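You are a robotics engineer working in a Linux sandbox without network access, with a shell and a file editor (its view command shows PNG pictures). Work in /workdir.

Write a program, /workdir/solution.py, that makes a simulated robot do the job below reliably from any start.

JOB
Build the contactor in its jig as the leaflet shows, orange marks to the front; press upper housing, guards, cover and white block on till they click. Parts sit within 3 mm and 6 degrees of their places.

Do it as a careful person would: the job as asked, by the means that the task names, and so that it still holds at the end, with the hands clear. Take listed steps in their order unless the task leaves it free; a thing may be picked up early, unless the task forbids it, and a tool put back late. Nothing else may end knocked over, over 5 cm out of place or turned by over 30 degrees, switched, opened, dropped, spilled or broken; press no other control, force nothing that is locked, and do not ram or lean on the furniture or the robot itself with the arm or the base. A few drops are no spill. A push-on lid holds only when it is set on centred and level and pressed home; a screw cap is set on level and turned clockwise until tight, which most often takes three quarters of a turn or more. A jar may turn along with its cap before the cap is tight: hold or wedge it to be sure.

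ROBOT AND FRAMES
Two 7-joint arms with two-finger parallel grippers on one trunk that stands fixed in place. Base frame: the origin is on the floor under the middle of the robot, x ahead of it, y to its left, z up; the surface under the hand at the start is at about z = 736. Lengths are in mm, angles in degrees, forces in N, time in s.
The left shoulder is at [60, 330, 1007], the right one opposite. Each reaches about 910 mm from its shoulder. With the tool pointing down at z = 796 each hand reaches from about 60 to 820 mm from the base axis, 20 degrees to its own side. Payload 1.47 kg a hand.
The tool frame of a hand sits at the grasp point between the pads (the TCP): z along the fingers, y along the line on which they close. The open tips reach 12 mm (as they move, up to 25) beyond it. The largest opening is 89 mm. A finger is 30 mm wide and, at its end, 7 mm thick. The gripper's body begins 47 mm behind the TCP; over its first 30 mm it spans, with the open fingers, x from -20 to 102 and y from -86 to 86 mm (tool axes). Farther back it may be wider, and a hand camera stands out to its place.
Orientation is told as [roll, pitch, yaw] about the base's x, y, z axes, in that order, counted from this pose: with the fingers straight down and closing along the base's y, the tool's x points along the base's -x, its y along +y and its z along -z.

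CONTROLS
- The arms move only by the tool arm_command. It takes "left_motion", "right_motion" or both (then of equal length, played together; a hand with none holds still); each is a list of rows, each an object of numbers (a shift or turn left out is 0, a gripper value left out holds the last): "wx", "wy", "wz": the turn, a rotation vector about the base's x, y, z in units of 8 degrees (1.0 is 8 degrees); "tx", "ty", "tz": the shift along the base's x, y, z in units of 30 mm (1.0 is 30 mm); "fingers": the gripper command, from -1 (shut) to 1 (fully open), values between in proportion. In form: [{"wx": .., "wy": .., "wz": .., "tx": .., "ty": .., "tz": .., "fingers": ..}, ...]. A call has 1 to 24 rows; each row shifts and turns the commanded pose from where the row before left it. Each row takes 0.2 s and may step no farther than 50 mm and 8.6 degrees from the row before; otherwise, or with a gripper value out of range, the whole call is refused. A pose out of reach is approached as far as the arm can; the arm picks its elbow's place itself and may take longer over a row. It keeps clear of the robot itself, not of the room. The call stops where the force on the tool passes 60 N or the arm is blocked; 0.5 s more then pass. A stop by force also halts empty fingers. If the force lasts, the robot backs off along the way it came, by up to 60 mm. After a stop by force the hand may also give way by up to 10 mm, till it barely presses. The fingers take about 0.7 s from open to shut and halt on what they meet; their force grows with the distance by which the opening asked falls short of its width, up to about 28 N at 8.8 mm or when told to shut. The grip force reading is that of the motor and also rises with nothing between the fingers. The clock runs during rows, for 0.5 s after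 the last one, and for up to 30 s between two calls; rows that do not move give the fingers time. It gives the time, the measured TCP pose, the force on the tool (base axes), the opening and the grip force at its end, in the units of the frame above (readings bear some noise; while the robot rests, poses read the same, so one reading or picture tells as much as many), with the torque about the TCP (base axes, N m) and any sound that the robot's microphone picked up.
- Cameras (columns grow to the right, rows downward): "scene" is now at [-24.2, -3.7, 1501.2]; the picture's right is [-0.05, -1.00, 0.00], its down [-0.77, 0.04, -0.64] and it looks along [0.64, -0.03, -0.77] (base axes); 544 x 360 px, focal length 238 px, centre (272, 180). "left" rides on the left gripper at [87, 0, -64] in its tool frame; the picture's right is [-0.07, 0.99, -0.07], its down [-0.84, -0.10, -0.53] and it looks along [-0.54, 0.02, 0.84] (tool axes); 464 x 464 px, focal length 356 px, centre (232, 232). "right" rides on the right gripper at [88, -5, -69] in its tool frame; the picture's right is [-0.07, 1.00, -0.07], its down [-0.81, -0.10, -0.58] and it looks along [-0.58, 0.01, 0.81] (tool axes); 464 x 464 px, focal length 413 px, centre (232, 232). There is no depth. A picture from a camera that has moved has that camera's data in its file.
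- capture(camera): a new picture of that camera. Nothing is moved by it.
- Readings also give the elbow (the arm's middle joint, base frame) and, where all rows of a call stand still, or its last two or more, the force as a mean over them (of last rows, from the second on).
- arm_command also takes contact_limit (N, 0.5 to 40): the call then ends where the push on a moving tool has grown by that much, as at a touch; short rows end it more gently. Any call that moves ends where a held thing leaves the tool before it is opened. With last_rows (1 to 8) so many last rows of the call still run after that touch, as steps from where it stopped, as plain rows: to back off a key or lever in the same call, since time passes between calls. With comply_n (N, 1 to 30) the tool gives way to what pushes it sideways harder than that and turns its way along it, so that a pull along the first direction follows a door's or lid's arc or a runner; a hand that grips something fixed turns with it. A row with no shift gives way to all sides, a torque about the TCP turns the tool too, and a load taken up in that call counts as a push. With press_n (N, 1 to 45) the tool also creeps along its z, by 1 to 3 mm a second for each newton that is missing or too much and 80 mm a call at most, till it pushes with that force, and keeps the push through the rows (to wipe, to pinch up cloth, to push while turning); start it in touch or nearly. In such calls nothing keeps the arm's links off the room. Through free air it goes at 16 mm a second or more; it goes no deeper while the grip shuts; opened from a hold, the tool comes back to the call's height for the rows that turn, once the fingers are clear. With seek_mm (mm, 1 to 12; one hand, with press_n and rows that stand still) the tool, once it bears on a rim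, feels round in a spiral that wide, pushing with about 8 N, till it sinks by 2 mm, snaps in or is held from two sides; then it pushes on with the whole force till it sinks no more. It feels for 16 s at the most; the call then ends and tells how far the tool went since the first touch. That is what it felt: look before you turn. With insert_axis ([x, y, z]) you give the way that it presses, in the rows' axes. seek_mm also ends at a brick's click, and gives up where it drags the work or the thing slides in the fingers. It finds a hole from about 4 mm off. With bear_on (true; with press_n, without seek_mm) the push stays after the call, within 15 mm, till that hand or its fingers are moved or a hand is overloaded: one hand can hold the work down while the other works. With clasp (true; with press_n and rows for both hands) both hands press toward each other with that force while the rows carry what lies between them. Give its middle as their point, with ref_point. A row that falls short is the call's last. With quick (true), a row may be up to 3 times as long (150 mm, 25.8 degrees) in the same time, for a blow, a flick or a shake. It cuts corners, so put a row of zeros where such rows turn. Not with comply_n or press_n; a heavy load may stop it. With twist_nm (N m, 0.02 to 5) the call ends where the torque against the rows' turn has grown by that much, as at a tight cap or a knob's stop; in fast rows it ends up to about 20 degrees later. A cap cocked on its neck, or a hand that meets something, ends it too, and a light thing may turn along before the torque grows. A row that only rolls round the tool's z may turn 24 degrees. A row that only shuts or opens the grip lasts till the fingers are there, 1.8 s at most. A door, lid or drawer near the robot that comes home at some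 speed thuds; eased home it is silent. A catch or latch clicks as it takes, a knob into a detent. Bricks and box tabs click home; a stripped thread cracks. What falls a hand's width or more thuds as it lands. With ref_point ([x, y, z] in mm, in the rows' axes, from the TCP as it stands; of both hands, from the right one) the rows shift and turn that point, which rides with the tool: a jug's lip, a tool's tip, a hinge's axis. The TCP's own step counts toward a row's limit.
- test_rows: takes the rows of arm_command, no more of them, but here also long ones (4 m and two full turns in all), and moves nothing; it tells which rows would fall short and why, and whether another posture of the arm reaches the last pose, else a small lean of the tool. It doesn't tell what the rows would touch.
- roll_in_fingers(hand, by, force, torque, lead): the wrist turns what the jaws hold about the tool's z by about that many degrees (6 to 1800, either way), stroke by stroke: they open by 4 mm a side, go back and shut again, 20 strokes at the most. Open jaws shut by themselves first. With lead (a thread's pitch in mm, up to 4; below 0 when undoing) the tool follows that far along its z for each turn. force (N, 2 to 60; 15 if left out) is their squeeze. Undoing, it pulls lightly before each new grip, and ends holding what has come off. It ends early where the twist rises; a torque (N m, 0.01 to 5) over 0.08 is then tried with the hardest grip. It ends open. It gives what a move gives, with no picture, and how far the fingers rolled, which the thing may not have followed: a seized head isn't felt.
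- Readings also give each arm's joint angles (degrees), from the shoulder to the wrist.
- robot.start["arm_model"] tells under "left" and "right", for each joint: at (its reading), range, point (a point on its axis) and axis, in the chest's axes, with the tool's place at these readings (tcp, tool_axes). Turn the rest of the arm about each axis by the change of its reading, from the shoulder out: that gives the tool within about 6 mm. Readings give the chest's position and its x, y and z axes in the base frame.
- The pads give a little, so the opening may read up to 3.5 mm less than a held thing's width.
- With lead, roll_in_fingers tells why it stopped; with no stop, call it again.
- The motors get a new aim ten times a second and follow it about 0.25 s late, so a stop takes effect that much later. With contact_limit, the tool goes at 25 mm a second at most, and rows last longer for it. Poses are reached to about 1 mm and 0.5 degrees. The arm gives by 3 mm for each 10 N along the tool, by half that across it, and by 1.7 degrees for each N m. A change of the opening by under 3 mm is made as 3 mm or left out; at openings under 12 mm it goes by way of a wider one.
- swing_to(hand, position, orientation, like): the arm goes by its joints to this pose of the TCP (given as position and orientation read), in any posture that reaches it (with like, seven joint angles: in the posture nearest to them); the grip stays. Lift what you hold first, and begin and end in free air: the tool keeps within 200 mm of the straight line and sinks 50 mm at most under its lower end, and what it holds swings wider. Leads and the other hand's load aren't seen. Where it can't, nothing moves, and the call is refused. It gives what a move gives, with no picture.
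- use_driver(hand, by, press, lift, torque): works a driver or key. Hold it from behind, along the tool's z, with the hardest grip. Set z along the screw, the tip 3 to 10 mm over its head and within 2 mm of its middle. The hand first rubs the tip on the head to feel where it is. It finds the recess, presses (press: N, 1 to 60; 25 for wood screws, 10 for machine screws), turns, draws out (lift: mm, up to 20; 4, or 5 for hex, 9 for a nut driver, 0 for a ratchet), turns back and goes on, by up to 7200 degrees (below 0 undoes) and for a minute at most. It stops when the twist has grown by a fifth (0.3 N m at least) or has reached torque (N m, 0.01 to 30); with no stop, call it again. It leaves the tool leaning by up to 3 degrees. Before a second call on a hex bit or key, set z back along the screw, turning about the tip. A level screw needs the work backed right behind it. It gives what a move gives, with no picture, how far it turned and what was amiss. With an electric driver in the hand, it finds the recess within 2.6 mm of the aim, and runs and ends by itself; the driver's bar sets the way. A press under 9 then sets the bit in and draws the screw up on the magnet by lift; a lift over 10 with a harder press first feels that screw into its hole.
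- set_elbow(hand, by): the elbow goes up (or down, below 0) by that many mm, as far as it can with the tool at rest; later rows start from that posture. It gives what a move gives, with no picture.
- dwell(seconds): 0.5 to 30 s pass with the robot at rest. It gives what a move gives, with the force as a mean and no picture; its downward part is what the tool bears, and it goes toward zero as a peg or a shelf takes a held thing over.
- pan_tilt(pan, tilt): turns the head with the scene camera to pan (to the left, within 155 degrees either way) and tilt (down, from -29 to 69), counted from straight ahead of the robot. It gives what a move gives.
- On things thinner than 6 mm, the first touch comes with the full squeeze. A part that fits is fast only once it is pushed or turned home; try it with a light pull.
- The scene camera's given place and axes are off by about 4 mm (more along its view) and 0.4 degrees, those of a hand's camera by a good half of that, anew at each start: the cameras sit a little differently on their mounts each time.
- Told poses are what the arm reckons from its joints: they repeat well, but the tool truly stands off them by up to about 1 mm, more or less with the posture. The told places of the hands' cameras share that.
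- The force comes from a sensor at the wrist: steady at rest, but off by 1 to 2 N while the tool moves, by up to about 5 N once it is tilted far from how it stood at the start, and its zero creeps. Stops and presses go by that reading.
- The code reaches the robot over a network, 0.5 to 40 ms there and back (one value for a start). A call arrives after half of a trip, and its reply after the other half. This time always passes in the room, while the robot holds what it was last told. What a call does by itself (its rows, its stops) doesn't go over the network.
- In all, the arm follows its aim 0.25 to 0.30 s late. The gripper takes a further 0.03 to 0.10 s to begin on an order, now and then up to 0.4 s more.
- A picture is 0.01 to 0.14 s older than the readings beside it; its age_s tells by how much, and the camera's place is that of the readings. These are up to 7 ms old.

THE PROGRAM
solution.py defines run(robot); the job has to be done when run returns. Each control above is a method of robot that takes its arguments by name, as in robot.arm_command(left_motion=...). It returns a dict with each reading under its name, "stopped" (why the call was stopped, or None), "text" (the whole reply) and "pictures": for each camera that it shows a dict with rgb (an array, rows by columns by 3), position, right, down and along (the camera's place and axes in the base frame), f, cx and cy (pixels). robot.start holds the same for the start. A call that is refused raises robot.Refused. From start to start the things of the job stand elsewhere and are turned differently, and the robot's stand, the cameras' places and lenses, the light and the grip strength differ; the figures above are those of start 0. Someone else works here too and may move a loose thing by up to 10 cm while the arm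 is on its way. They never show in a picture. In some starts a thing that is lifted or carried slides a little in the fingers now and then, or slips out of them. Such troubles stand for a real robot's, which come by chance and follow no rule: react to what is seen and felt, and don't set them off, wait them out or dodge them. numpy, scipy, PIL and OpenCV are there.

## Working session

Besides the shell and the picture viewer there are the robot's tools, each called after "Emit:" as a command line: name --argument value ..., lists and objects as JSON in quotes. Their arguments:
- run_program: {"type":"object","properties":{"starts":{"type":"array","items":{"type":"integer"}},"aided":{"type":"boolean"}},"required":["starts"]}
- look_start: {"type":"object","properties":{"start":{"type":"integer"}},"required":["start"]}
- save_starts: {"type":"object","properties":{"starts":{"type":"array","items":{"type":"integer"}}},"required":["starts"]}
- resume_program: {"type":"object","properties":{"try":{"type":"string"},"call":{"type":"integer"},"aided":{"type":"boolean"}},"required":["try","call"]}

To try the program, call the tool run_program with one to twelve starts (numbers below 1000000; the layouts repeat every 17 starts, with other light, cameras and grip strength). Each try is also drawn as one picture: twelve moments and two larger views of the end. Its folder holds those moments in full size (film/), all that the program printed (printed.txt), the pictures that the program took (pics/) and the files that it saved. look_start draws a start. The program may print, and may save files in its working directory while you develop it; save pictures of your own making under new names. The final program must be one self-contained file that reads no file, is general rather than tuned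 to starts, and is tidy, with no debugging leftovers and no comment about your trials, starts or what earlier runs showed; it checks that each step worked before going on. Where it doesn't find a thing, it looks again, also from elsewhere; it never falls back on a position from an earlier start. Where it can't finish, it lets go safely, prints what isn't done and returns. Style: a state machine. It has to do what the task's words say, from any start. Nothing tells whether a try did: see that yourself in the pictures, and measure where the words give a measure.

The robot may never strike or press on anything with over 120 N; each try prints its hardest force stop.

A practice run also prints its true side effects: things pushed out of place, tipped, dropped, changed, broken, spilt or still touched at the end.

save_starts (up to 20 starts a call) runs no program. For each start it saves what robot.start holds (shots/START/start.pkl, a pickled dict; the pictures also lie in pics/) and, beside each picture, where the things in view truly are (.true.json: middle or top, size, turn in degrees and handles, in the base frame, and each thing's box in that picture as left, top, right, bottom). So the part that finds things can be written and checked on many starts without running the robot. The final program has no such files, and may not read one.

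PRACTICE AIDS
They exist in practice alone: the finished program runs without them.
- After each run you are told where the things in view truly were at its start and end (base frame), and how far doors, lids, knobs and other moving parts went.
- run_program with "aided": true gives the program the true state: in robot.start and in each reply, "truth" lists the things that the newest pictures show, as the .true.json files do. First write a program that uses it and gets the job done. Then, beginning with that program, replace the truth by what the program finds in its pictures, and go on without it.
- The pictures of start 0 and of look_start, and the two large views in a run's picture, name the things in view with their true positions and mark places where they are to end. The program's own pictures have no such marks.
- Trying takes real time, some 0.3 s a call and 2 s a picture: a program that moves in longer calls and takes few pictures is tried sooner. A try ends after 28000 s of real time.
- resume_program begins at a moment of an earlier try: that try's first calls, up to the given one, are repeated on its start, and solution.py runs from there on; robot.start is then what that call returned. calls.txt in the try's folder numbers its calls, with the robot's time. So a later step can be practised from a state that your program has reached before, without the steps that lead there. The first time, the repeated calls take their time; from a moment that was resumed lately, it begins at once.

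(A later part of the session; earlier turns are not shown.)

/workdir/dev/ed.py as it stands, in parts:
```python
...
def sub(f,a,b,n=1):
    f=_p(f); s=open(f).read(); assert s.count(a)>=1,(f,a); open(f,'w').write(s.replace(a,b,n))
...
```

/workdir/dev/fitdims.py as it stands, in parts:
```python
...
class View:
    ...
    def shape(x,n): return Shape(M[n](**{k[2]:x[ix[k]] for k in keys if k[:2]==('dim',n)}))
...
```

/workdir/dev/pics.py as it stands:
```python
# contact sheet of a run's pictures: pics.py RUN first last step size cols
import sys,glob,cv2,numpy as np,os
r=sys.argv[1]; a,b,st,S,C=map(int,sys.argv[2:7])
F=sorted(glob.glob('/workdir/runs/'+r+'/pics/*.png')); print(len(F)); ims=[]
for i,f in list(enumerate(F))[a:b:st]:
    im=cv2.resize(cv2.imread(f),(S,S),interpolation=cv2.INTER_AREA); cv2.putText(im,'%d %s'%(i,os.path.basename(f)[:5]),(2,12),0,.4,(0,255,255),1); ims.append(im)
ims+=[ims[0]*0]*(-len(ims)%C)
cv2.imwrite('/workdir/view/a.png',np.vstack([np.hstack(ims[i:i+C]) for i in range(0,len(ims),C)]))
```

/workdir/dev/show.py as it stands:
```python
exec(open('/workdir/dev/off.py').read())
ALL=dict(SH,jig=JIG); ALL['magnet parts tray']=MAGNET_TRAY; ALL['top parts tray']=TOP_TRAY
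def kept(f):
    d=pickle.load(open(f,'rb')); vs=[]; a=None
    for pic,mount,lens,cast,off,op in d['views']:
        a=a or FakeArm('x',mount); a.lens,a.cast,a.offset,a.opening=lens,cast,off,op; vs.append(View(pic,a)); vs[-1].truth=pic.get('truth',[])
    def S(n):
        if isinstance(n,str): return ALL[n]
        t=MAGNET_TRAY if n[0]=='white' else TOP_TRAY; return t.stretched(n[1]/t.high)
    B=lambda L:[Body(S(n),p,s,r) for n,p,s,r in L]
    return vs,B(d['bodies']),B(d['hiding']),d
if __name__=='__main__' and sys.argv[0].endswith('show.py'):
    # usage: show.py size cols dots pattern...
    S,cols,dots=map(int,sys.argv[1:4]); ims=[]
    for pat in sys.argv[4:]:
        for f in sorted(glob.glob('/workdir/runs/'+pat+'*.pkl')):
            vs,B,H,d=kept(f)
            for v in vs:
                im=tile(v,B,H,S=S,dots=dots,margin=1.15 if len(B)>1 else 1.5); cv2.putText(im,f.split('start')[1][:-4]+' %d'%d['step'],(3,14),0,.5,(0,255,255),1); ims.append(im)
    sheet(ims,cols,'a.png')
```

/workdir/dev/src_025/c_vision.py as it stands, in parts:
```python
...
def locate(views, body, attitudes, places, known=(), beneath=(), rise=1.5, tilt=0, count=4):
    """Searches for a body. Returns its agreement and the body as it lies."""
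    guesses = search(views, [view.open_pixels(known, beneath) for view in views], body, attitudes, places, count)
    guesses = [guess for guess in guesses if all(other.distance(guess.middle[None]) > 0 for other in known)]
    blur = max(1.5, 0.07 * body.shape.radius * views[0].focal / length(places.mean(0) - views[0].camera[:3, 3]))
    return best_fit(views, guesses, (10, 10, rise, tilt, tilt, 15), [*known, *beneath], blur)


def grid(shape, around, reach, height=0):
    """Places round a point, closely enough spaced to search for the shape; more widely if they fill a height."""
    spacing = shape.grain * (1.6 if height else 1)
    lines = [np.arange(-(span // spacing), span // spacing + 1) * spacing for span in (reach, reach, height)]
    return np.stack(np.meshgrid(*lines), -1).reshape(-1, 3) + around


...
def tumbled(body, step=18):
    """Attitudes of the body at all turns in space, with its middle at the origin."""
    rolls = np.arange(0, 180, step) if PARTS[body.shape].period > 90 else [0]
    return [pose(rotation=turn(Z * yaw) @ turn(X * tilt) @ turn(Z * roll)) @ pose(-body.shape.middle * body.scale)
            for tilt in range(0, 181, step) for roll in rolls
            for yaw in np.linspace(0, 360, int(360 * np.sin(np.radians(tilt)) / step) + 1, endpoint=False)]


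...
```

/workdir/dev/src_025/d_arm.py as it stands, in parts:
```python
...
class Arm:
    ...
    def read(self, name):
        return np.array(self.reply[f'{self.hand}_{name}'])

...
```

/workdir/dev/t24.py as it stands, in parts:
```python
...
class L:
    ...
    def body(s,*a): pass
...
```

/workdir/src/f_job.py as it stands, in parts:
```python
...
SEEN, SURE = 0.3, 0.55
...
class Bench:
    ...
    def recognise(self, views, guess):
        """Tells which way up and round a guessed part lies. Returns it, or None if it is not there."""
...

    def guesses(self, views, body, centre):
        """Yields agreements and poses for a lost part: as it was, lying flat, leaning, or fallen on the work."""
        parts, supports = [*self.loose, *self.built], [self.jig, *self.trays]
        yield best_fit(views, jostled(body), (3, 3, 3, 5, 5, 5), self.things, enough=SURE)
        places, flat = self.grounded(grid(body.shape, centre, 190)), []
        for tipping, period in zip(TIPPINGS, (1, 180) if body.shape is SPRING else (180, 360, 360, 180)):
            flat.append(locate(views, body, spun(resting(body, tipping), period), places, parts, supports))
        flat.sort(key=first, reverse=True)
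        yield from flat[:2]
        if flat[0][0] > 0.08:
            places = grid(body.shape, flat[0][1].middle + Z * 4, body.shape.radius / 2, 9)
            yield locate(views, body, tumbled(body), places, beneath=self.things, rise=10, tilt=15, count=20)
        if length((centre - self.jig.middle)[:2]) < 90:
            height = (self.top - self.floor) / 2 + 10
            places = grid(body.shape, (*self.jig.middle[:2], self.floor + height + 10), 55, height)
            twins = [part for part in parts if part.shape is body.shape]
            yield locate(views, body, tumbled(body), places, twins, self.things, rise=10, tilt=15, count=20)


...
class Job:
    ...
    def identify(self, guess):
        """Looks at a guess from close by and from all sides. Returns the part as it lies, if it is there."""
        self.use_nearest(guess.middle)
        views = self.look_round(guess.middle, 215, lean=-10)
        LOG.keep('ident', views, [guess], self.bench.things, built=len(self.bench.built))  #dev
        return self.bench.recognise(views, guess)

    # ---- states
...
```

View /workdir/view/a.png

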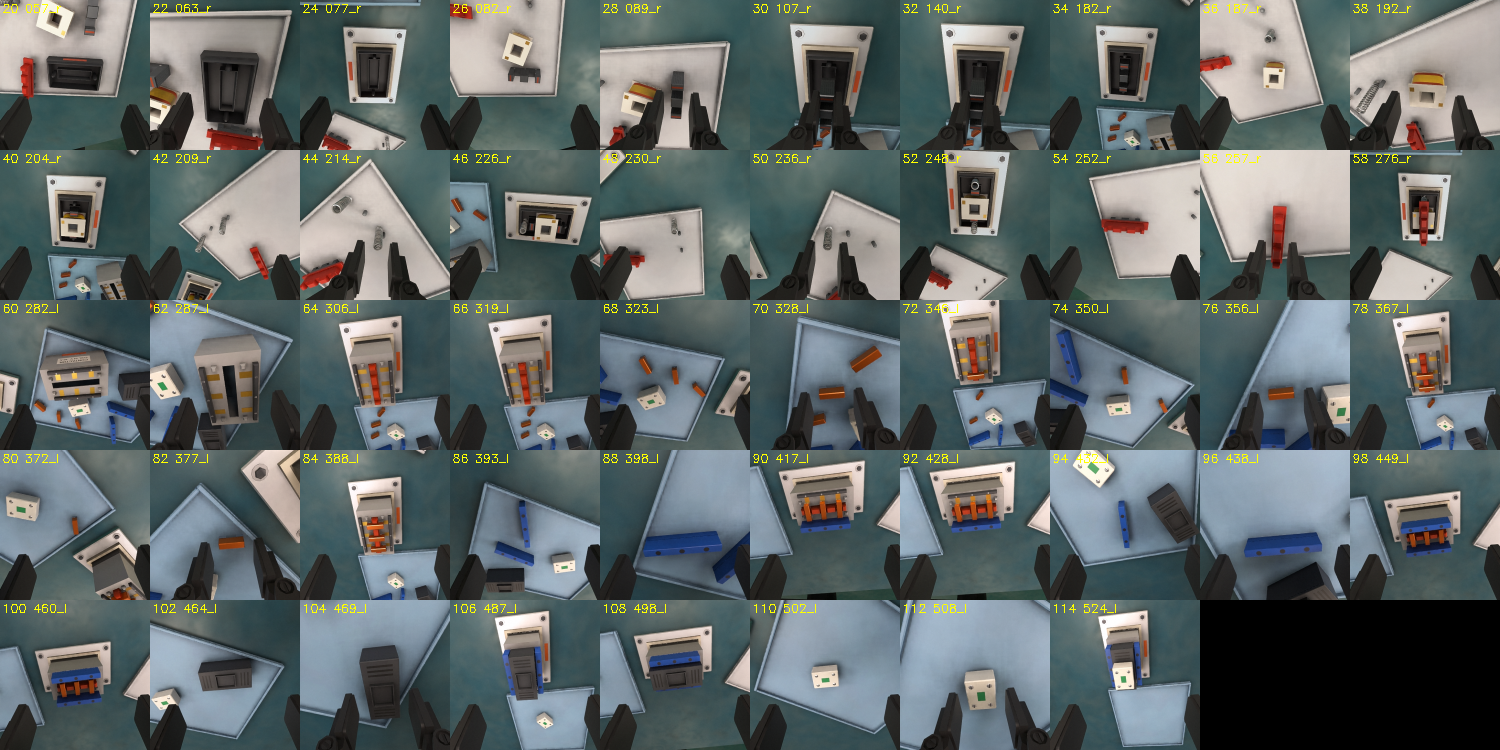

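```bash
cd /workdir && cat dev/ed.py && (python dev/t24.py '0[12]*' > dev/ident_before.txt 2>&1 &) ; python dev/pics.py 026_start1033 26 35 1 464 3; sed -n 78,165p runs/026_start1033/calls.txt | awk '{printf "%s:%s%s ",$1,$2,($4=="capture"?"C":"")}'
```

```text
def _p(f): return '/workdir/'+(f if '/' in f else 'src/'+f)
def sub(f,a,b,n=1):
    f=_p(f); s=open(f).read(); assert s.count(a)>=1,(f,a); open(f,'w').write(s.replace(a,b,n))
def between(f,a,b,new):
    f=_p(f); s=open(f).read(); i=s.index(a); j=s.index(b,i+1) if b else len(s); open(f,'w').write(s[:i]+new+s[j:])
116
78:179.7 79:181.1 80:182.5 81:183.8 82:184.8 83:186.1 84:187.5 85:187.5C 86:190.5 87:192.2 88:193.5 89:194.9 90:196.2 91:197.6 92:198.9 93:200.0 94:202.3 95:203.7 96:205.1 97:206.4 98:207.8 99:209.1 100:210.1 101:211.4 102:212.8 103:212.8C 104:215.7 105:219.0 106:220.4 107:221.8 108:223.1 109:224.5 110:225.8 111:226.8 112:228.1 113:229.5 114:229.5C 115:232.4 116:234.6 117:236.0 118:237.3 119:238.7 120:240.1 121:241.0 122:242.6 123:243.9 124:245.3 125:246.7 126:248.0 127:249.4 128:250.3 129:251.8 130:253.2 131:253.2C 132:256.1 133:257.9 134:259.2 135:260.6 136:261.9 137:263.3 138:264.6 139:265.6 140:267.3 141:268.6 142:269.6 143:271.6 144:272.9 145:274.3 146:275.6 147:277.0 148:278.3 149:279.3 150:280.4 151:282.0 152:283.4 153:283.4C 154:286.7 155:286.8C 156:289.4 157:289.4C 158:292.6 159:292.6C 160:293.9 161:296.4 162:296.4C 163:298.5 164:299.9 165:301.0 
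```

View /workdir/view/a.png

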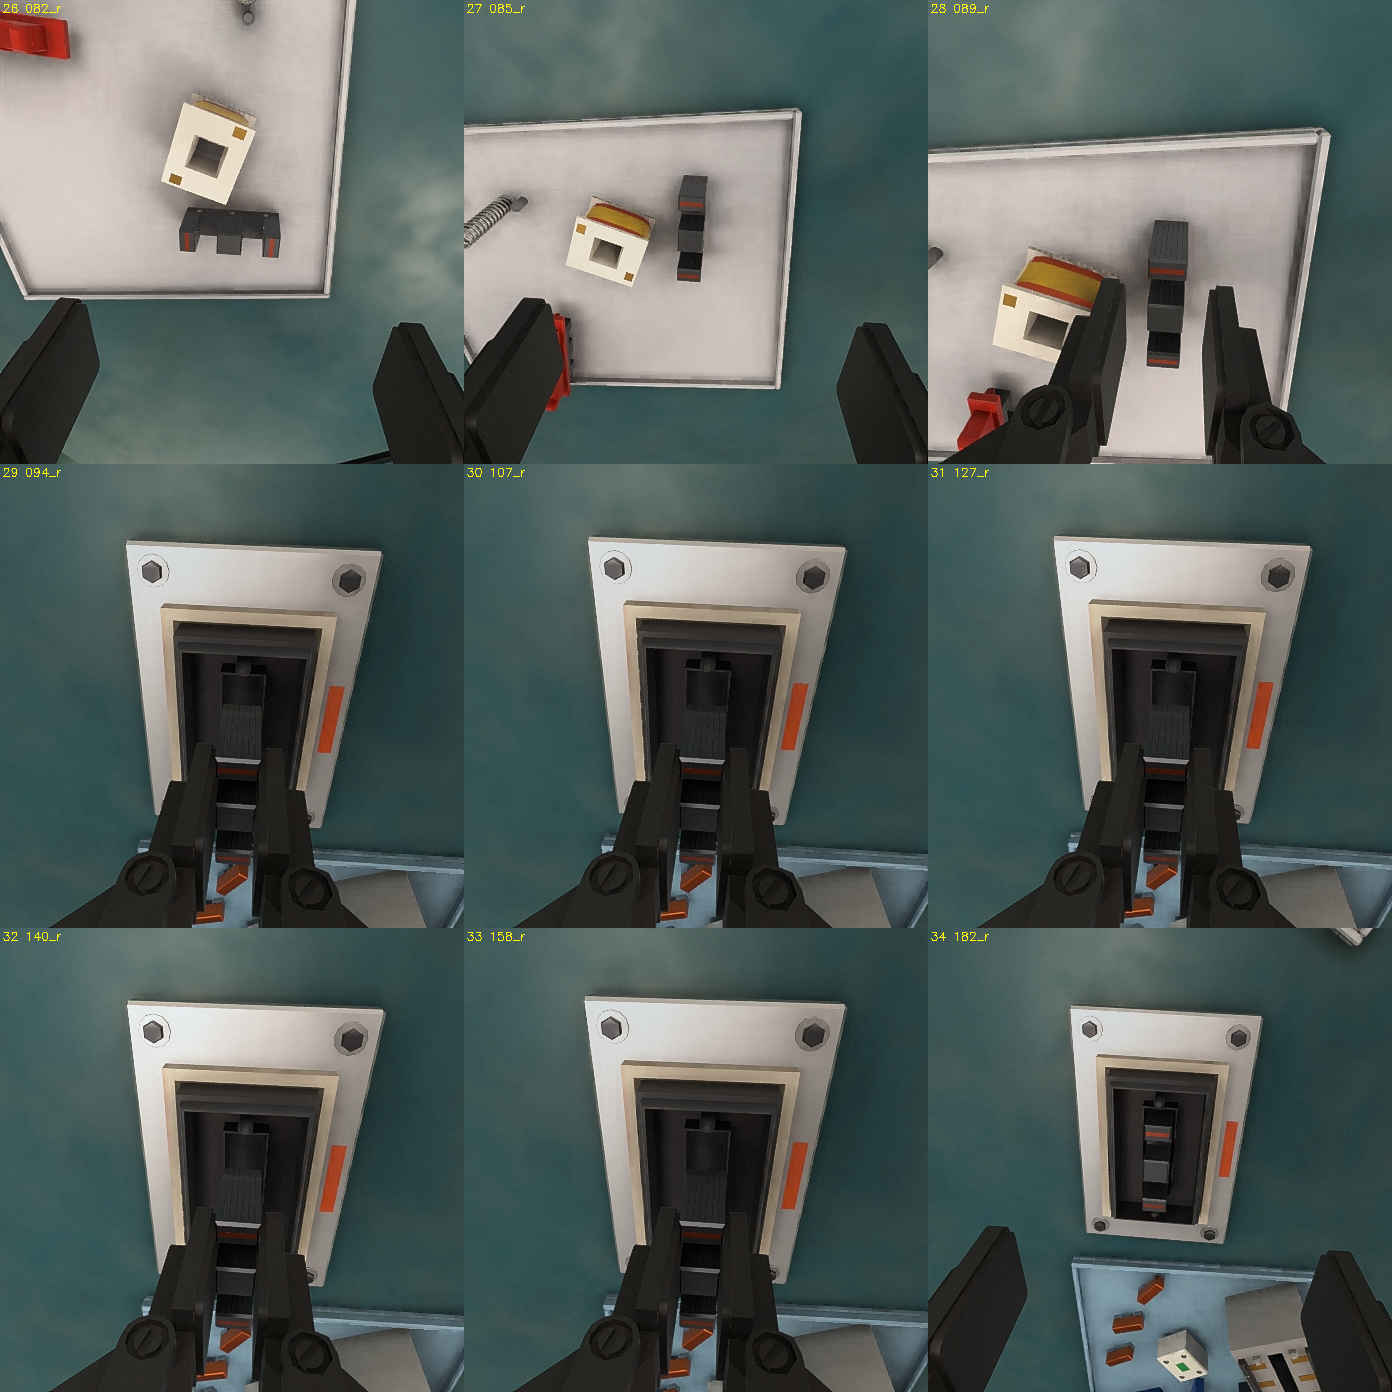

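```bash
cd /workdir && sed -n 106,209p src/d_arm.py; cat dev/b.sh; cat build.sh
```

```text
        return self.reply['stopped']

    def move(self, *goals, opening=None, step=45.0, rest=1, loaded=False, **options):
        """Moves through the goals. Returns why the robot stopped early, or None."""
        poses = self.path(goals, step)
        poses += poses[-1:] * rest
        grip = {} if opening is None else {'fingers': float(np.clip(2 * opening / WIDEST - 1, -1, 1))}
        rows = [row_between(start, goal) | grip for start, goal in zip(poses, poses[1:])]
        stopped, done = None, 0
        while done < len(rows) and not stopped:
            stopped, done = self.command(rows[done:done + 24], **options), min(done + 24, len(rows))
            if OUT_OF_REACH in self.reply['text'] and not self.is_at(poses[done]):
                stopped = stopped or OUT_OF_REACH
        if stopped or not (loaded or self.is_at(poses[-1])):
            self.aim = self.tool
        else:
            self.aim = blend(poses[-1], self.tool, 0 if loaded or not goals else 0.5)
        return stopped

    def is_at(self, goal):
        miss = inverse(goal) @ self.tool
        return length(miss[:3, 3]) < 3 and length(turn_of(miss[:3, :3])) < 1.5

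    def feel(self, goal, limit=4, step=1.5):
        """Moves slowly toward the goal until the tool meets something. Returns why it stopped early, or None."""
        return self.move(goal, step=step, rest=0, contact_limit=limit)

    def give(self):
        """How a force (N) and torque (N mm) at the TCP shift (mm) and turn (radians) the tool on its springy joints."""
        model, chain, joints = self.robot.start['arm_model'][self.hand], np.eye(4), []
        for point, axis, change in zip(model['point'], model['axis'], self.read('joint angles') - model['at']):
            point, axis = apply(chain, point), chain[:3, :3] @ axis
            joints.append((point, axis))
            chain = swing(point, axis * change) @ chain
        jacobian = np.array([[*np.cross(axis, apply(chain, model['tcp']) - point), *axis] for point, axis in joints])
        return jacobian.T @ (jacobian / JOINT_STIFFNESS[:, None])

    def bear(self, point, force, firmly=False):
        """With the tool in touch at the point, changes its aim so that the force on it reads as given."""
        def yielding(load):
            return self.give() @ [*load, *np.cross(point - self.tool[:3, 3], load)]

        step, options = yielding(self.read('force') - force), {'rest': 2}
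        if firmly:
            way = unit(yielding(Z)[:3])
            step[:3] -= way * step[2] / way[2]
            options = {'rest': 8, 'press_n': float(np.clip(force @ way, 1, 45)), 'insert_axis': (-way).tolist()}
        goal = pose(self.aim[:3, 3] + step[:3], turn(np.degrees(step[3:])) @ self.aim[:3, :3])
        stopped = self.move(blend(self.aim, goal, 0.5), goal, loaded=True, **options)
        LOG.bear(self, force)  #dev
        return stopped

    def set_opening(self, opening):
        return self.move(opening=opening, rest=2)

    def spare_reach(self, tool):
        shoulder = apply(inverse(tool), self.shoulder)
        return ARM_LENGTH - np.hypot(shoulder[2] + WRIST_BACK, length(shoulder[:2]) - WRIST_ASIDE)

    def strain(self, tool, lift):
        """A cost that grows as the tool leans, the wrist nears its stop, or the arm, there or lifted, its full stretch.

        Poses like those in which the arm has failed cost more.
        """
        if tool[2, 2] > -0.3:
            return np.inf
        lean, unwound = 180 - tilt_of(tool), 180 - abs(self.winding(tool) - 180)
        outward = unit(tool[:2, 2]) @ unit((tool[:3, 3] - self.shoulder)[:2])
        if unwound < 12 or lean > 36 and (outward < 0.4 or unwound < 90):
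            return np.inf
        spare = min(self.spare_reach(tool), self.spare_reach(raised(tool, lift)))
        if not 2 < spare < 380:
            return np.inf
        failures = sum((length((tool - other).T) < (0.4, 0.4, 0.4, 20)).all() for other in self.failures)
        return (lean / 20 + (max(0, lean - 55) / 10) ** 2 + (max(0, 16 - spare) / 5) ** 2
                + (max(0, 55 - unwound) / 20) ** 2 + 3 * failures ** 2)

    def eased(self, tool, pivot=None):
        """The pose, with the fingers leaned outward about a point as far as it takes to reach it."""
        pivot = tool[:3, 3] if pivot is None else pivot
        axis = np.cross(unit((pivot - self.shoulder) * (1, 1, 0)), Z)
        leaned = [swing(pivot, axis * lean) @ tool for lean in range(40)]
        return next((p for p in leaned if self.spare_reach(p) > 15), leaned[-1])

    def viewpoint(self, target, distance, winding, lean=0):
        """The tool pose from which the camera looks at the target, with the wrist kept off its stop."""
        rotation = turn(Z * (self.bearing(target) + self.side * np.clip(winding, 25, 335))) @ turn(Y * lean) @ DOWNWARD
        return self.eased(pose(target - rotation @ apply(self.mount, Z * distance), rotation), target)

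    def rest_pose(self, outward):
        """A pose high over the bench, turned outward about the shoulder, in which the upper arm stands upright."""
        ahead = pose((485, 0, 10), turn(Z * 55 * self.side) @ DOWNWARD)
        return pose(self.shoulder, turn(Z * outward * self.side)) @ ahead

    def straighten(self, outward):
        """Once high over the bench, goes to the rest pose by the joints, undoing the twist that they have gathered."""
        goal = self.rest_pose(outward)
        if self.tool[2, 3] > goal[2, 3] - 40:
            with suppress(self.robot.Refused):
                self.reply = self.robot.swing_to(hand=self.hand, position=goal[:3, 3].tolist(),
                                                 orientation=[0, 0, float(heading_of(goal))],
                                                 like=[-outward, 0, 0, 110, 0, 70, -125])
        LOG.call(self, [], {'swing': outward})  #dev
        self.aim = self.tool
#!/bin/bash
python /workdir/dev/brief.py "$1" ${2:-60} | grep -Ev '^    [0-9]+ [a-z ]+ 0 : \S+ . \S+ \| built 0... \| #[0-9]+ t[0-9]+ left the tool \| built 0... $' | sed -E 's/SABOTAGE [0-9]* [0-9]* [TF][a-z]* \| //; s/DROPPED (\[[^]]*\]) [0-9]*/D/g; s/GONE \[[^|]*/GONE /g; s/#[0-9]+ t[0-9]+ thud \| //; s/align 0\.[3-9]. \| //g; s/ \| /|/g' | cut -c1-${3:-420}
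#!/bin/bash
cd /workdir
if [ "$1" = final ]; then cat src/[a-z]_*.py | grep -v '#dev$' > solution.py; else cat src/[a-z]_*.py dev/log.py "$@" > solution.py; fi
python -m py_compile solution.py && wc -l solution.py; rm -rf __pycache__
```

```bash
cd /workdir && for i in $(seq 56); do pgrep -f t24.py >/dev/null || break; sleep 10; done; wc -l dev/ident_before.txt; grep -c NONE dev/ident_before.txt; tail -3 dev/ident_before.txt
```

```text
0 dev/ident_before.txt
0
```

```bash
cd /workdir && python - <<'E'
exec(open('/workdir/dev/ed.py').read())
sub('f_job.py','''    def guesses(self, views, body, centre):''','''    def leaning(self, views, guess):
        """Searches round a guess for the part at any slant. Returns its agreement and the part as it lies."""
        places = grid(guess.shape, guess.middle + Z * 4, guess.shape.radius / 2, 9)
        return locate(views, guess, tumbled(guess), places, beneath=self.things, rise=10, tilt=15, count=20)

    def guesses(self, views, body, centre):''')
sub('f_job.py','''            places = grid(body.shape, flat[0][1].middle + Z * 4, body.shape.radius / 2, 9)
            yield locate(views, body, tumbled(body), places, beneath=self.things, rise=10, tilt=15, count=20)
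''','''            yield self.leaning(views, flat[0][1])
''')
sub('f_job.py','''        return self.bench.recognise(views, guess)
''','''        found = self.bench.recognise(views, guess)
        if found:
            return found
        score, guess = self.bench.leaning(views, guess)
        return self.bench.recognise(views, guess) if score > SEEN else None
''')
E
./build.sh; ps aux | grep t24 | head -4; free -m
```

```text
1924 solution.py
agent    12104  0.0  0.0   4320  2652 ?        S    09:54   0:00 grep t24
               total        used        free      shared  buff/cache   available
Mem:            3983         556        2853          13         853        3427
Swap:              0           0           0
```

Emit:
run_program --starts '[1033,1030]' --aided true

```text
start 1033: the program ran to its end; ended at 1188 s after 647 calls; force stops 0; side effects: none; picture: runs/028_start1033/film.png
truly, at the start (base frame, mm): lower housing middle [608.0, -267.0, 757.0], turned 68.0 degrees; laminated core middle [689.0, -323.0, 760.0], turned 154.0 degrees; contactor coil middle [698.0, -276.0, 759.0], turned -44.0 degrees; return spring middle [740.0, -222.0, 768.0], turned -138.0 degrees; return spring middle [753.0, -164.0, 768.0], turned 67.0 degrees; armature middle [626.0, -188.0, 764.0], turned 150.0 degrees; upper housing middle [546.0, 168.0, 772.0], turned -53.0 degrees; terminal guard middle [641.0, 320.0, 757.0], turned 40.0 degrees; terminal guard middle [579.0, 300.0, 757.0], turned -85.0 degrees; arc cover middle [510.0, 279.0, 764.0], turned -54.0 degrees; auxiliary block middle [612.0, 214.0, 757.0], turned 137.0 degrees; magnet parts tray middle [669.0, -246.0, 749.0], turned 70.0 degrees
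truly, at the end (base frame, mm): lower housing middle [676.0, 26.0, 763.0], turned -80.0 degrees; upper housing middle [676.0, 26.0, 793.0], turned -80.0 degrees; terminal guard middle [654.0, 22.0, 824.0], turned 100.0 degrees; terminal guard middle [699.0, 30.0, 824.0], turned -80.0 degrees; arc cover middle [676.0, 26.0, 831.0], turned -80.0 degrees; auxiliary block middle [676.0, 26.0, 857.0], turned 100.0 degrees
The contact bridge has slipped out of the fingers.
The contact bridge has slipped out of the fingers.
The contact bridge has slipped out of the fingers.

start 1030: the program ran to its end; ended at 756 s after 418 calls; force stops 0; side effects: none; picture: runs/028_start1030/film.png
truly, at the start (base frame, mm): lower housing middle [666.0, 368.0, 751.0], turned -69.0 degrees; laminated core middle [545.0, 371.0, 754.0], turned -74.0 degrees; contactor coil middle [578.0, 288.0, 753.0], turned 38.0 degrees; return spring middle [596.0, 254.0, 763.0], turned 58.0 degrees; return spring middle [566.0, 222.0, 763.0], turned -1.0 degrees; armature middle [715.0, 245.0, 758.0], turned -35.0 degrees; contact bridge middle [558.0, -122.0, 746.0], turned 167.0 degrees; contact bridge middle [570.0, -171.0, 746.0], turned 53.0 degrees; contact bridge middle [555.0, -223.0, 746.0], turned 27.0 degrees; upper housing middle [714.0, -165.0, 766.0], turned -92.0 degrees; terminal guard middle [587.0, -300.0, 751.0], turned -123.0 degrees; terminal guard middle [633.0, -296.0, 751.0], turned 91.0 degrees; arc cover middle [699.0, -304.0, 758.0], turned -39.0 degrees; auxiliary block middle [641.0, -183.0, 751.0], turned 48.0 degrees; magnet parts tray middle [633.0, 311.0, 743.0], turned -75.0 degrees; top parts tray middle [649.0, -236.0, 741.0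], turned -89.0 degrees
truly, at the end (base frame, mm): lower housing middle [609.0, 50.0, 757.0], turned -81.0 degrees; laminated core middle [609.0, 50.0, 764.0], turned -81.0 degrees; contactor coil middle [609.0, 50.0, 772.0], turned -80.0 degrees; return spring middle [615.0, 15.0, 772.0], turned 75.0 degrees; return spring middle [603.0, 86.0, 772.0], turned 65.0 degrees; armature middle [609.0, 50.0, 801.0], turned -80.0 degrees; contact bridge middle [613.0, 27.0, 816.0], turned -80.0 degrees; upper housing middle [609.0, 50.0, 788.0], turned -81.0 degrees; terminal guard middle [586.0, 47.0, 820.0], turned 99.0 degrees; arc cover middle [609.0, 50.0, 827.0], turned -81.0 degrees; auxiliary block middle [609.0, 50.0, 854.0], turned 99.0 degrees
The upper housing has slid in the fingers.
The guard has slid in the fingers.
```

```bash
cd /workdir && awk '/===== 0/,/===== 2/' runs/028_start1033/log.txt | cut -c1-190 | head -110; grep -E 'jig' runs/028_start1033/log.txt | cut -c1-200
```

```text
===== 0 lower housing 0
plan 0.6 grip 0.0 right 54.81 68.81 y0>0 True
    #42 t108 r 22 [ 617.7 -278.5  864.9] F [-0.1  0.3  0. ] w 88.80 j [ 20  24 -16 103   8  54  22] 
    #44 t111 r 13 [ 591.2 -277.   865.6] F [ 0.1  0.2 -0.5] w 88.80 j [ 33  21 -30 110  13  52 109] 
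close 0.85 lower housing [608.0, -267.0, 757.0] err [ 1.1 -0.2  1.3] -0.64 tilt 0.00 0
plan 0.6 grip 0.0 right 54.81 68.81 y0>0 True
    #46 t112 r 2 [ 606.7 -265.8  844.9] F [-0.2  0.  -0.1] w 68.80 j [ 32  26 -28 107  16  51 109] 
    #47 t115 r 11 ('contact_limit', 5) [ 606.1 -265.1  797.2] F [-0.2  0.1 -0.1] w 68.80 j [ 31  31 -26 108  19  45 107] 
hover 0.83 [ 0.6  0.4 -0. ] [-0.1  1.3 -0.1]
    #49 t117 r 8 ('contact_limit', 4) [ 607.2 -265.2  776.8] F [ 0.1  0.1 -0.5] w 68.80 j [ 30  33 -25 108  20  43 106] 
grasp [-0.4  0.2  0.7]
    #50 t118 r 2 [ 607.2 -265.2  776.8] F [ 0.2  0.  -0.4] w 54.80 j [ 30  33 -25 108  20  43 106] 
grip -0.01
    #51 t120 r 4 [ 607.6 -266.5  812.1] F [-0.1 -0.1 -0.7] w 54.80 j [ 31  29 -27 108  18  47 107] 
    #52 t125 r 24 [667.5  -8.  833.1] F [-0.2  0.1 -1.1] w 54.80 j [ 21  52  12  64 -10  64 -44] 
    #53 t127 r 7 [674.7  25.1 802.4] F [ 0.2  0.  -0.5] w 54.80 j [ 24  64  15  46 -14  71 -66] 
align 0.83 [-0.6 -0.   0.6] [-0.2  0.2 -0.2]
held lower housing [676.0, 25.0, 784.0] err [ 0.4 -1.4 -0.5] -0.45 tilt 0.28 0
guide 0.79 [ 0.8  0.5 -0. ]
    #55 t129 r 5 ('contact_limit', 5) [675.5  25.7 793.7] F [-0.2  0.4 -0.9] w 54.80 j [ 24  66  15  45 -14  71 -65] 
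    #56 t132 r 12 ('contact_limit', 4) [675.6  25.9 786.1] F [-0.8 -0.2  1.1] w 54.80 j [ 24  66  14  44 -14  71 -65] TOUCH
  lower [ 0.5 -0.2  2.9]
    #57 t133 r 4 [675.1  25.5 785.9] F [1.  0.9 2.5] w 54.80 j [ 24  66  15  46 -14  70 -65] 
    # bear 3.10 [ 1.2  0.5 -0.6] [0.17, 0.04, -0.04] [676.9  24.  785.7] [-0.   0.1 -0. ] 
    #58 t134 r 4 [675.3  25.  785.8] F [1.5 0.5 4.6] w 54.80 j [ 24  66  15  46 -14  70 -65] 
    # bear 6.10 [ 1.7  0.1 -1.5] [0.21, 0.1, -0.02] [677.1  23.5 785.6] [0.1 0.2 0. ] 
    #59 t136 r 4 [675.3  24.8 785.5] F [0.3 1.2 7.1] w 54.80 j [ 24  66  15  46 -14  70 -65] 
    # bear 8.10 [ 0.5  0.8 -1. ] [0.42, -0.08, -0.03] [677.1  23.3 785.3] [ 0.4  0.3 -0. ] 
    #60 t137 r 4 [675.3  24.9 785.5] F [-1.3  0.1  8.9] w 54.80 j [ 24  66  15  46 -14  70 -66] 
    # bear 8.10 [-1.1 -0.3  0.8] [0.37, -0.09, 0.02] [677.1  23.4 785.3] [ 0.2  0.3 -0. ] 
    #61 t138 r 4 [675.3  24.9 785.5] F [-1.2  0.1  8.6] w 54.80 j [ 24  66  15  46 -14  70 -65] 
    # bear 8.10 [-1.  -0.3  0.5] [0.25, -0.09, -0.01] [677.1  23.4 785.3] [0.3 0.2 0. ] 
    #62 t139 r 2 [675.1  24.9 785.7] F [0.2 2.1 0.4] w 54.80 j [ 24  66  15  46 -14  70 -65] 
    #63 t141 r 5 ('contact_limit', 4) [675.3  24.8 785.6] F [-0.5  0.8  0.5] w 54.80 j [ 24  66  15  46 -14  70 -65] TOUCH
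  lower [ 0.  -0.1  2.4]
    #64 t142 r 4 [675.2  25.  785.8] F [2.3 2.6 1.8] w 54.80 j [ 24  66  15  46 -14  70 -65] 
    # bear 3.10 [ 2.5  2.2 -1.3] [0.11, 0.03, -0.15] [677.   23.5 785.6] [ 0.1  0.1 -0. ] 
    #65 t143 r 4 [675.2  24.9 785.6] F [ 1.4 -0.1  4.4] w 54.80 j [ 24  66  15  46 -14  70 -65] 
    # bear 6.10 [ 1.6 -0.5 -1.7] [0.21, 0.15, -0.06] [677.   23.4 785.4] [0.3 0.2 0. ] 
    #66 t145 r 4 [675.1  24.7 785.6] F [4.3 3.5 6.2] w 54.80 j [ 24  65  15  47 -14  69 -65] 
    # bear 8.10 [ 4.5  3.1 -1.9] [0.17, 0.07, -0.09] [676.9  23.2 785.4] [ 0.3  0.2 -0. ] 
    #67 t146 r 4 [675.2  24.9 785.6] F [1.7 0.  7.2] w 54.80 j [ 24  66  15  46 -14  70 -65] 
    # bear 8.10 [ 1.9 -0.4 -0.9] [0.27, 0.21, -0.06] [677.   23.4 785.4] [0.2 0.2 0. ] 
    #68 t147 r 4 [675.2  24.8 785.5] F [0.3 4.  6.7] w 54.80 j [ 24  66  15  46 -14  70 -65] 
    # bear 8.10 [ 0.5  3.6 -1.4] [-0.08, -0.24, -0.04] [677.   23.3 785.3] [0.3 0.2 0. ] 
    #69 t148 r 2 [675.1  24.9 785.7] F [0.1 2.2 0.4] w 54.80 j [ 24  66  15  46 -14  70 -65] 
insert 0 [ 1.1 -0.2  2.5]
    #70 t150 r 2 [675.3  24.  785.6] F [-0.2 -0.1 -0.3] w 60.00 j [ 24  66  14  45 -14  70 -66] 
    #71 t151 r 5 [674.8  24.4 815.7] F [ 0.1  0.2 -0.1] w 60.00 j [ 24  64  15  44 -14  74 -66] 
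    #72 t152 r 4 [672.1  39.5 872.3] F [-0.1  0.1 -0.5] w 88.80 j [ 24  55  16  53 -14  69 -64] 
    #74 t156 r 13 [687.2  16.3 871.6] F [-0.1  0.2 -0.6] w 88.80 j [28 56  1 49 -1 71 19] 
built 0.76 lower housing [676.0, 25.0, 763.0] err [ 0.4 -0.6  1.3] 0.13 tilt 0.38 0
seated? [-0.4 -0.   0. ] 0.41
===== 1 core 0
plan 3.7 grip 2.2 right 13.23 20.23 y0>0 True
    #76 t162 r 10 [ 703.  -309.1  868. ] F [ 0.   0.1 -0.3] w 88.80 j [ -4  40   8  77  -6  64 -60] 
    #78 t165 r 13 [ 698.9 -336.   868. ] F [ 0.1  0.1 -0.4] w 88.80 j [ 5 39 -8 79  6 63 21] 
close 0.81 laminated core [689.0, -323.0, 760.0] err [1.8 0.1 1.3] 0.19 tilt 0.00 0
plan 3.5 grip 1.8 right 13.23 20.23 y0>0 True
    #80 t169 r 2 [ 696.3 -325.1  848.1] F [ 0.3  0.3 -0.2] w 20.80 j [ 6 40 -8 81  6 60 23] 
    #81 t172 r 10 ('contact_limit', 5) [ 696.9 -325.   805.3] F [-0.1  0.  -0.3] w 20.80 j [ 6 43 -8 83  6 55 23] 
hover 0.87 [-0.3  0.3 -0. ] [-0.3 -0.2  0.2]
    #83 t174 r 8 ('contact_limit', 4) [ 696.8 -325.4  787. ] F [-0.1  0.2 -0.8] w 20.80 j [ 6 44 -7 83  7 53 22] 
grasp [-0.2  0.2 -0.2]
    #84 t175 r 2 [ 696.8 -325.4  787.1] F [-0.4  0.1  0. ] w 13.20 j [ 6 44 -7 83  7 53 22] 
grip -0.03
    #85 t177 r 4 [ 696.5 -325.   820.7] F [-0.1  0.2 -1.4] w 13.20 j [ 6 42 -8 82  6 57 23] 
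    #86 t180 r 16 [676.   17.1 830.2] F [-0.1  0.1 -1.3] w 13.20 j [ 35  61 -12  47  11  73 105] 
align 0.54 [1.9 0.1 0.1] [-0.   1.9 -0.2]
held laminated core [676.0, 23.0, 801.0] err [0.4 0.4 3.4] 0.41 tilt 1.30 4
guide 0.69 [-1.5  0.1 -0. ]
    #88 t183 r 8 ('contact_limit', 5) [676.3  18.2 809.5] F [ 0.1  0.  -1.7] w 13.20 j [ 35  61 -12  50  12  69 104] 
    #89 t186 r 14 ('contact_limit', 4) [676.6  19.1 799.8] F [ 0.4  0.  -0.1] w 13.20 j [ 34  62 -12  49  12  69 105] TOUCH
  lower [0.8 0.2 3.7]
    #90 t188 r 4 [675.9  18.4 799.7] F [0.9 0.8 1.4] w 13.20 j [ 34  62 -12  50  12  68 105] 
    # bear 2.30 [ 0.8  0.8 -0.9] [0.09, -0.04, -0.01] [677.7  16.9 799.5] [1.4 0.1 0. ] 
    #91 t189 r 4 [676.   18.3 799.6] F [2.2 1.1 5.2] w 13.20 j [ 34  62 -12  50  13  68 104] 
    # bear 5.30 [ 2.1  1.1 -0.1] [0.21, -0.03, 0.01] [677.8  16.8 799.4] [1.5 0.3 0. ] 
    #92 t190 r 4 [676.   18.3 799.6] F [2.3 1.  5.3] w 13.20 j [ 34  62 -12  50  13  68 104] 
    # bear 7.30 [ 2.2  1.  -2. ] [0.21, -0.01, 0.03] [677.8  16.8 799.4] [ 1.5  0.3 -0. ] 
    #93 t192 r 4 [676.   18.3 799.6] F [1.3 0.4 6.6] w 13.20 j [ 34  62 -12  50  13  68 104] 
    # bear 7.30 [ 1.2  0.4 -0.7] [0.25, 0.01, 0.02] [677.8  16.8 799.4] [1.6 0.3 0. ] 
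    #94 t193 r 4 [676.   18.3 799.6] F [1.5 0.5 6.7] w 13.20 j [ 34  62 -12  50  13  68 104] 
    # bear 7.30 [ 1.4  0.5 -0.6] [0.24, 0.03, 0.02] [677.8  16.8 799.4] [1.6 0.3 0. ] 
    #95 t194 r 2 [675.7  18.2 799.6] F [ 1.5  0.9 -0.9] w 13.20 j [ 35  61 -12  52  13  67 104] 
    #96 t196 r 4 [675.6  17.8 811.3] F [ 0.1  0.  -1.6] w 13.20 j [ 35  60 -12  51  12  69 104] 
    #97 t197 r 4 [675.8  17.3 830.1] F [ 0.3  0.1 -1.3] w 13.20 j [ 34  60 -12  48  12  72 105] 
align 0.55 [ 0.9  0.2 -0. ] [-0.2  0.8 -0.2]
held laminated core [676.0, 24.0, 801.0] err [ 0.1 -0.3  3.4] 0.23 tilt 0.61 3
guide 0.67 [-0.1  0.  -0. ]
    #99 t200 r 9 ('contact_limit', 5) [675.5  21.6 809.6] F [ 0.1 -0.1 -1.1] w 13.20 j [ 35  61 -12  50  12  68 105] 
    #100 t201 r 14 ('contact_limit', 4) [675.7  21.9 808.6] F [0.  0.1 0.3] w 13.20 j [ 35  61 -12  50  12  68 105] TOUCH
  lower [ 0.3  0.3 12.6]
    #101 t203 r 4 [674.6  21.7 808.4] F [ 1.4 -0.4  2.6] w 13.20 j [ 34  61 -11  50  13  69 105] 
    # bear 2.90 [ 1.3 -0.3 -0.3] [0.12, 0.04, -0.03] [676.4  20.2 808.2] [ 1.9  0.1 -0. ] 
    #102 t204 r 4 [674.4  21.3 808.2] F [1.6 1.3 4.1] w 13.20 j [ 34  61 -11  51  13  68 104] 
    # bear 5.90 [ 1.5  1.4 -1.8] [0.24, 0.03, -0.06] [676.2  19.8 808. ] [ 2.3 -0.   0. ] 
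    #103 t206 r 4 [674.3  21.4 808.3] F [1.  0.6 7.5] w 13.20 j [ 34  61 -11  50  13  68 104] 
    # bear 7.90 [ 0.9  0.7 -0.4] [0.27, 0.06, -0.04] [676.1  19.9 808.1] [ 2.1  0.2 -0. ] 
    #104 t207 r 4 [674.3  21.4 808.3] F [1.3 0.3 7.6] w 13.20 j [ 34  61 -11  50  13  69 104] 
    # bear 7.90 [ 1.2  0.4 -0.3] [0.3, 0.12, -0.03] [676.1  19.9 808.1] [ 2.1  0.2 -0. ] 
    #105 t208 r 4 [674.2  21.4 808.2] F [0.8 0.4 7.7] w 13.20 j [ 34  61 -11  50  13  69 104] 
    # bear 7.90 [ 0.7  0.5 -0.2] [0.29, 0.09, -0.03] [676.   19.9 808. ] [ 2.1  0.2 -0. ] 
    #106 t209 r 2 [673.4  20.7 808.4] F [0.5 0.7 0.5] w 13.20 j [ 35  61 -12  51  12  69 105] 
    #107 t210 r 4 [673.4  20.5 819.1] F [ 0.2  0.1 -1.3] w 13.20 j [ 35  60 -12  50  12  70 105] 
    #108 t212 r 4 [675.8  18.1 830. ] F [ 0.3  0.1 -1.5] w 13.20 j [ 34  60 -12  48  12  72 105] 
align 0.57 [1.4 0.2 0.2] [-0.3  1.8 -0.1]
held laminated core [676.0, 25.0, 801.0] err [ 0.  -0.9  3.3] 0.28 tilt 1.17 3
guide 0.68 [ 0.2  0.1 -0.1]
    #110 t215 r 8 ('contact_limit', 5) [676.2  16.1 809.8] F [ 0.2  0.  -1.3] w 13.20 j [ 34  60 -11  53  13  67 104] 
jig [676.1  25.2 752.5] -79.60 94.60 0.89 0.92 [-0.1  0.6  1.3]
jig [674.3  26.7 752.7] -79.74 94.41 0.89 0.92 [0.7 0.5 2.1]
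```

```bash
cd /workdir && grep -n -A9 'def body' dev/log.py; awk '/===== 1 /,/===== 2/' runs/028_start1033/log.txt | grep -v '^    #' | cut -c1-150 | tail -32; grep -E '^(insert|=====)' runs/028_start1033/log.txt | tr '\n' ' '; echo; python - <<'E'
import glob,re,numpy as np,collections
D=collections.defaultdict(list); M=collections.Counter()
for f in glob.glob('/workdir/runs/02[02358]_*/log.txt')+glob.glob('/workdir/runs/01[6789]_*/log.txt'):
    for l in open(f):
        if l.startswith('====='): n=' '.join(l.split()[2:-1])
        if l.startswith('insert'):
            v=[float(x) for x in re.findall(r'-?\d+\.\d*',l)]; D[n].append(v[2]); M[n]+=l.split()[1]!='0'
for n,v in D.items(): print(n,len(v),M[n],np.percentile(v,[0,5,50,95,100]).round(1))
E
```

```text
30:    def body(s, tag, b):
31-        T = [t for L in s.truth[-1:] for t in L if t['name'] == NAMES[b.shape]] or [t for L in s.truth for t in L if t['name'] == NAMES[b.shape]]
32-        if not T: return s(tag, NAMES[b.shape], b.middle, yaw_of(b.pose), 'tilt', tilt_of(b.pose))
33-        t = min(T, key=lambda t: length(b.middle - t['centre']))
34-        s(tag, NAMES[b.shape], t['centre'], 'err', b.middle - t['centre'], wrap(yaw_of(b.pose) - t['yaw'], PARTS[b.shape].period), 'tilt', tilt_of(b.pose), t['tilt'])
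35-    def error(s, b):
36-        return min([length(b.middle - t['centre']) for L in s.truth[-1:] for t in L if t['name'] == NAMES[b.shape]], default=99)
37-    def spoil(s, tool): return tool
38-    def sabotage(s, when, goal=None): pass
39-    def bear(s, arm, force):
===== 1 core 0
plan 3.7 grip 2.2 right 13.23 20.23 y0>0 True
close 0.81 laminated core [689.0, -323.0, 760.0] err [1.8 0.1 1.3] 0.19 tilt 0.00 0
plan 3.5 grip 1.8 right 13.23 20.23 y0>0 True
hover 0.87 [-0.3  0.3 -0. ] [-0.3 -0.2  0.2]
grasp [-0.2  0.2 -0.2]
grip -0.03
align 0.54 [1.9 0.1 0.1] [-0.   1.9 -0.2]
held laminated core [676.0, 23.0, 801.0] err [0.4 0.4 3.4] 0.41 tilt 1.30 4
guide 0.69 [-1.5  0.1 -0. ]
  lower [0.8 0.2 3.7]
align 0.55 [ 0.9  0.2 -0. ] [-0.2  0.8 -0.2]
held laminated core [676.0, 24.0, 801.0] err [ 0.1 -0.3  3.4] 0.23 tilt 0.61 3
guide 0.67 [-0.1  0.  -0. ]
  lower [ 0.3  0.3 12.6]
align 0.57 [1.4 0.2 0.2] [-0.3  1.8 -0.1]
held laminated core [676.0, 25.0, 801.0] err [ 0.  -0.9  3.3] 0.28 tilt 1.17 3
guide 0.68 [ 0.2  0.1 -0.1]
  lower [-0.4  0.2  2.6]
insert 2 [ 1.9 -0.6  2.9]
built 0.71 laminated core [676.0, 25.0, 769.0] err [-0.1 -0.7  1.6] 0.02 tilt 0.56 0
seated? [-0.4 -1.3  0.1] 0.62
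===== 2 coil 0
===== 0 lower housing 0 insert 0 [ 1.1 -0.2  2.5] ===== 1 core 0 insert 2 [ 1.9 -0.6  2.9] ===== 2 coil 0 insert 0 [0.1 0.5 0.6] ===== 3 spring 0 insert 0 [ 0.5 -0.1 -0.1] ===== 4 spring 0 insert 0 [-0.   0.5 -0.5] ===== 5 armature 0 insert 0 [-0.1 -0.2  2.5] ===== 6 upper housing 0 insert 0 [-0.2 -0.4  0.7] ===== 7 contact bridge 0 insert 0 [0.1 0.6 0.2] ===== 8 contact bridge 0 ===== 8 contact bridge 1 ===== 8 contact bridge 1 insert 0 [-0.4 -0.1  0.4] ===== 9 contact bridge 0 ===== 9 contact bridge 1 ===== 9 contact bridge 1 ===== 9 contact bridge 2 ===== 9 contact bridge 2 ===== 9 contact bridge 3 ===== 9 contact bridge 3 ===== 9 contact bridge 4 ===== 9 contact bridge 4 ===== 9 contact bridge 5 ===== 9 contact bridge 5 ===== 9 contact bridge 6 ===== 9 contact bridge 6 ===== 9 contact bridge 7 ===== 9 contact bridge 7 insert 0 [-0.6 -0.4  0.6] ===== 10 guard 0 insert 0 [-0.2  0.5  0.6] ===== 11 guard 0 insert 0 [0.1 0.5 0.8] ===== 12 cover 0 insert 0 [-0.7 -0.2  1.2] ===== 13 white block 0 insert 0 [-0.2 -0.2 -0.2] 
core 63 1 [-1.2 -0.6  0.1  0.8  2.9]
coil 63 0 [-1.  -0.9 -0.2  0.8  2.3]
spring 121 0 [-2.  -1.1 -0.3  0.9  1.2]
armature 59 0 [-1.1 -0.3  0.5  1.5  2.5]
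upper housing 58 1 [-0.5  0.2  0.9  1.5  1.9]
contact bridge 162 1 [-1.1 -0.3  0.5  1.8  2.6]
guard 104 0 [-1.1 -0.6  0.6  1.   2.6]
cover 49 0 [-0.8  0.3  0.9  1.9  3.2]
white block 50 0 [-0.2  0.   1.1  2.1  2.4]
lower housing 77 1 [-1.3 -1.  -0.5  0.6  2.7]
```

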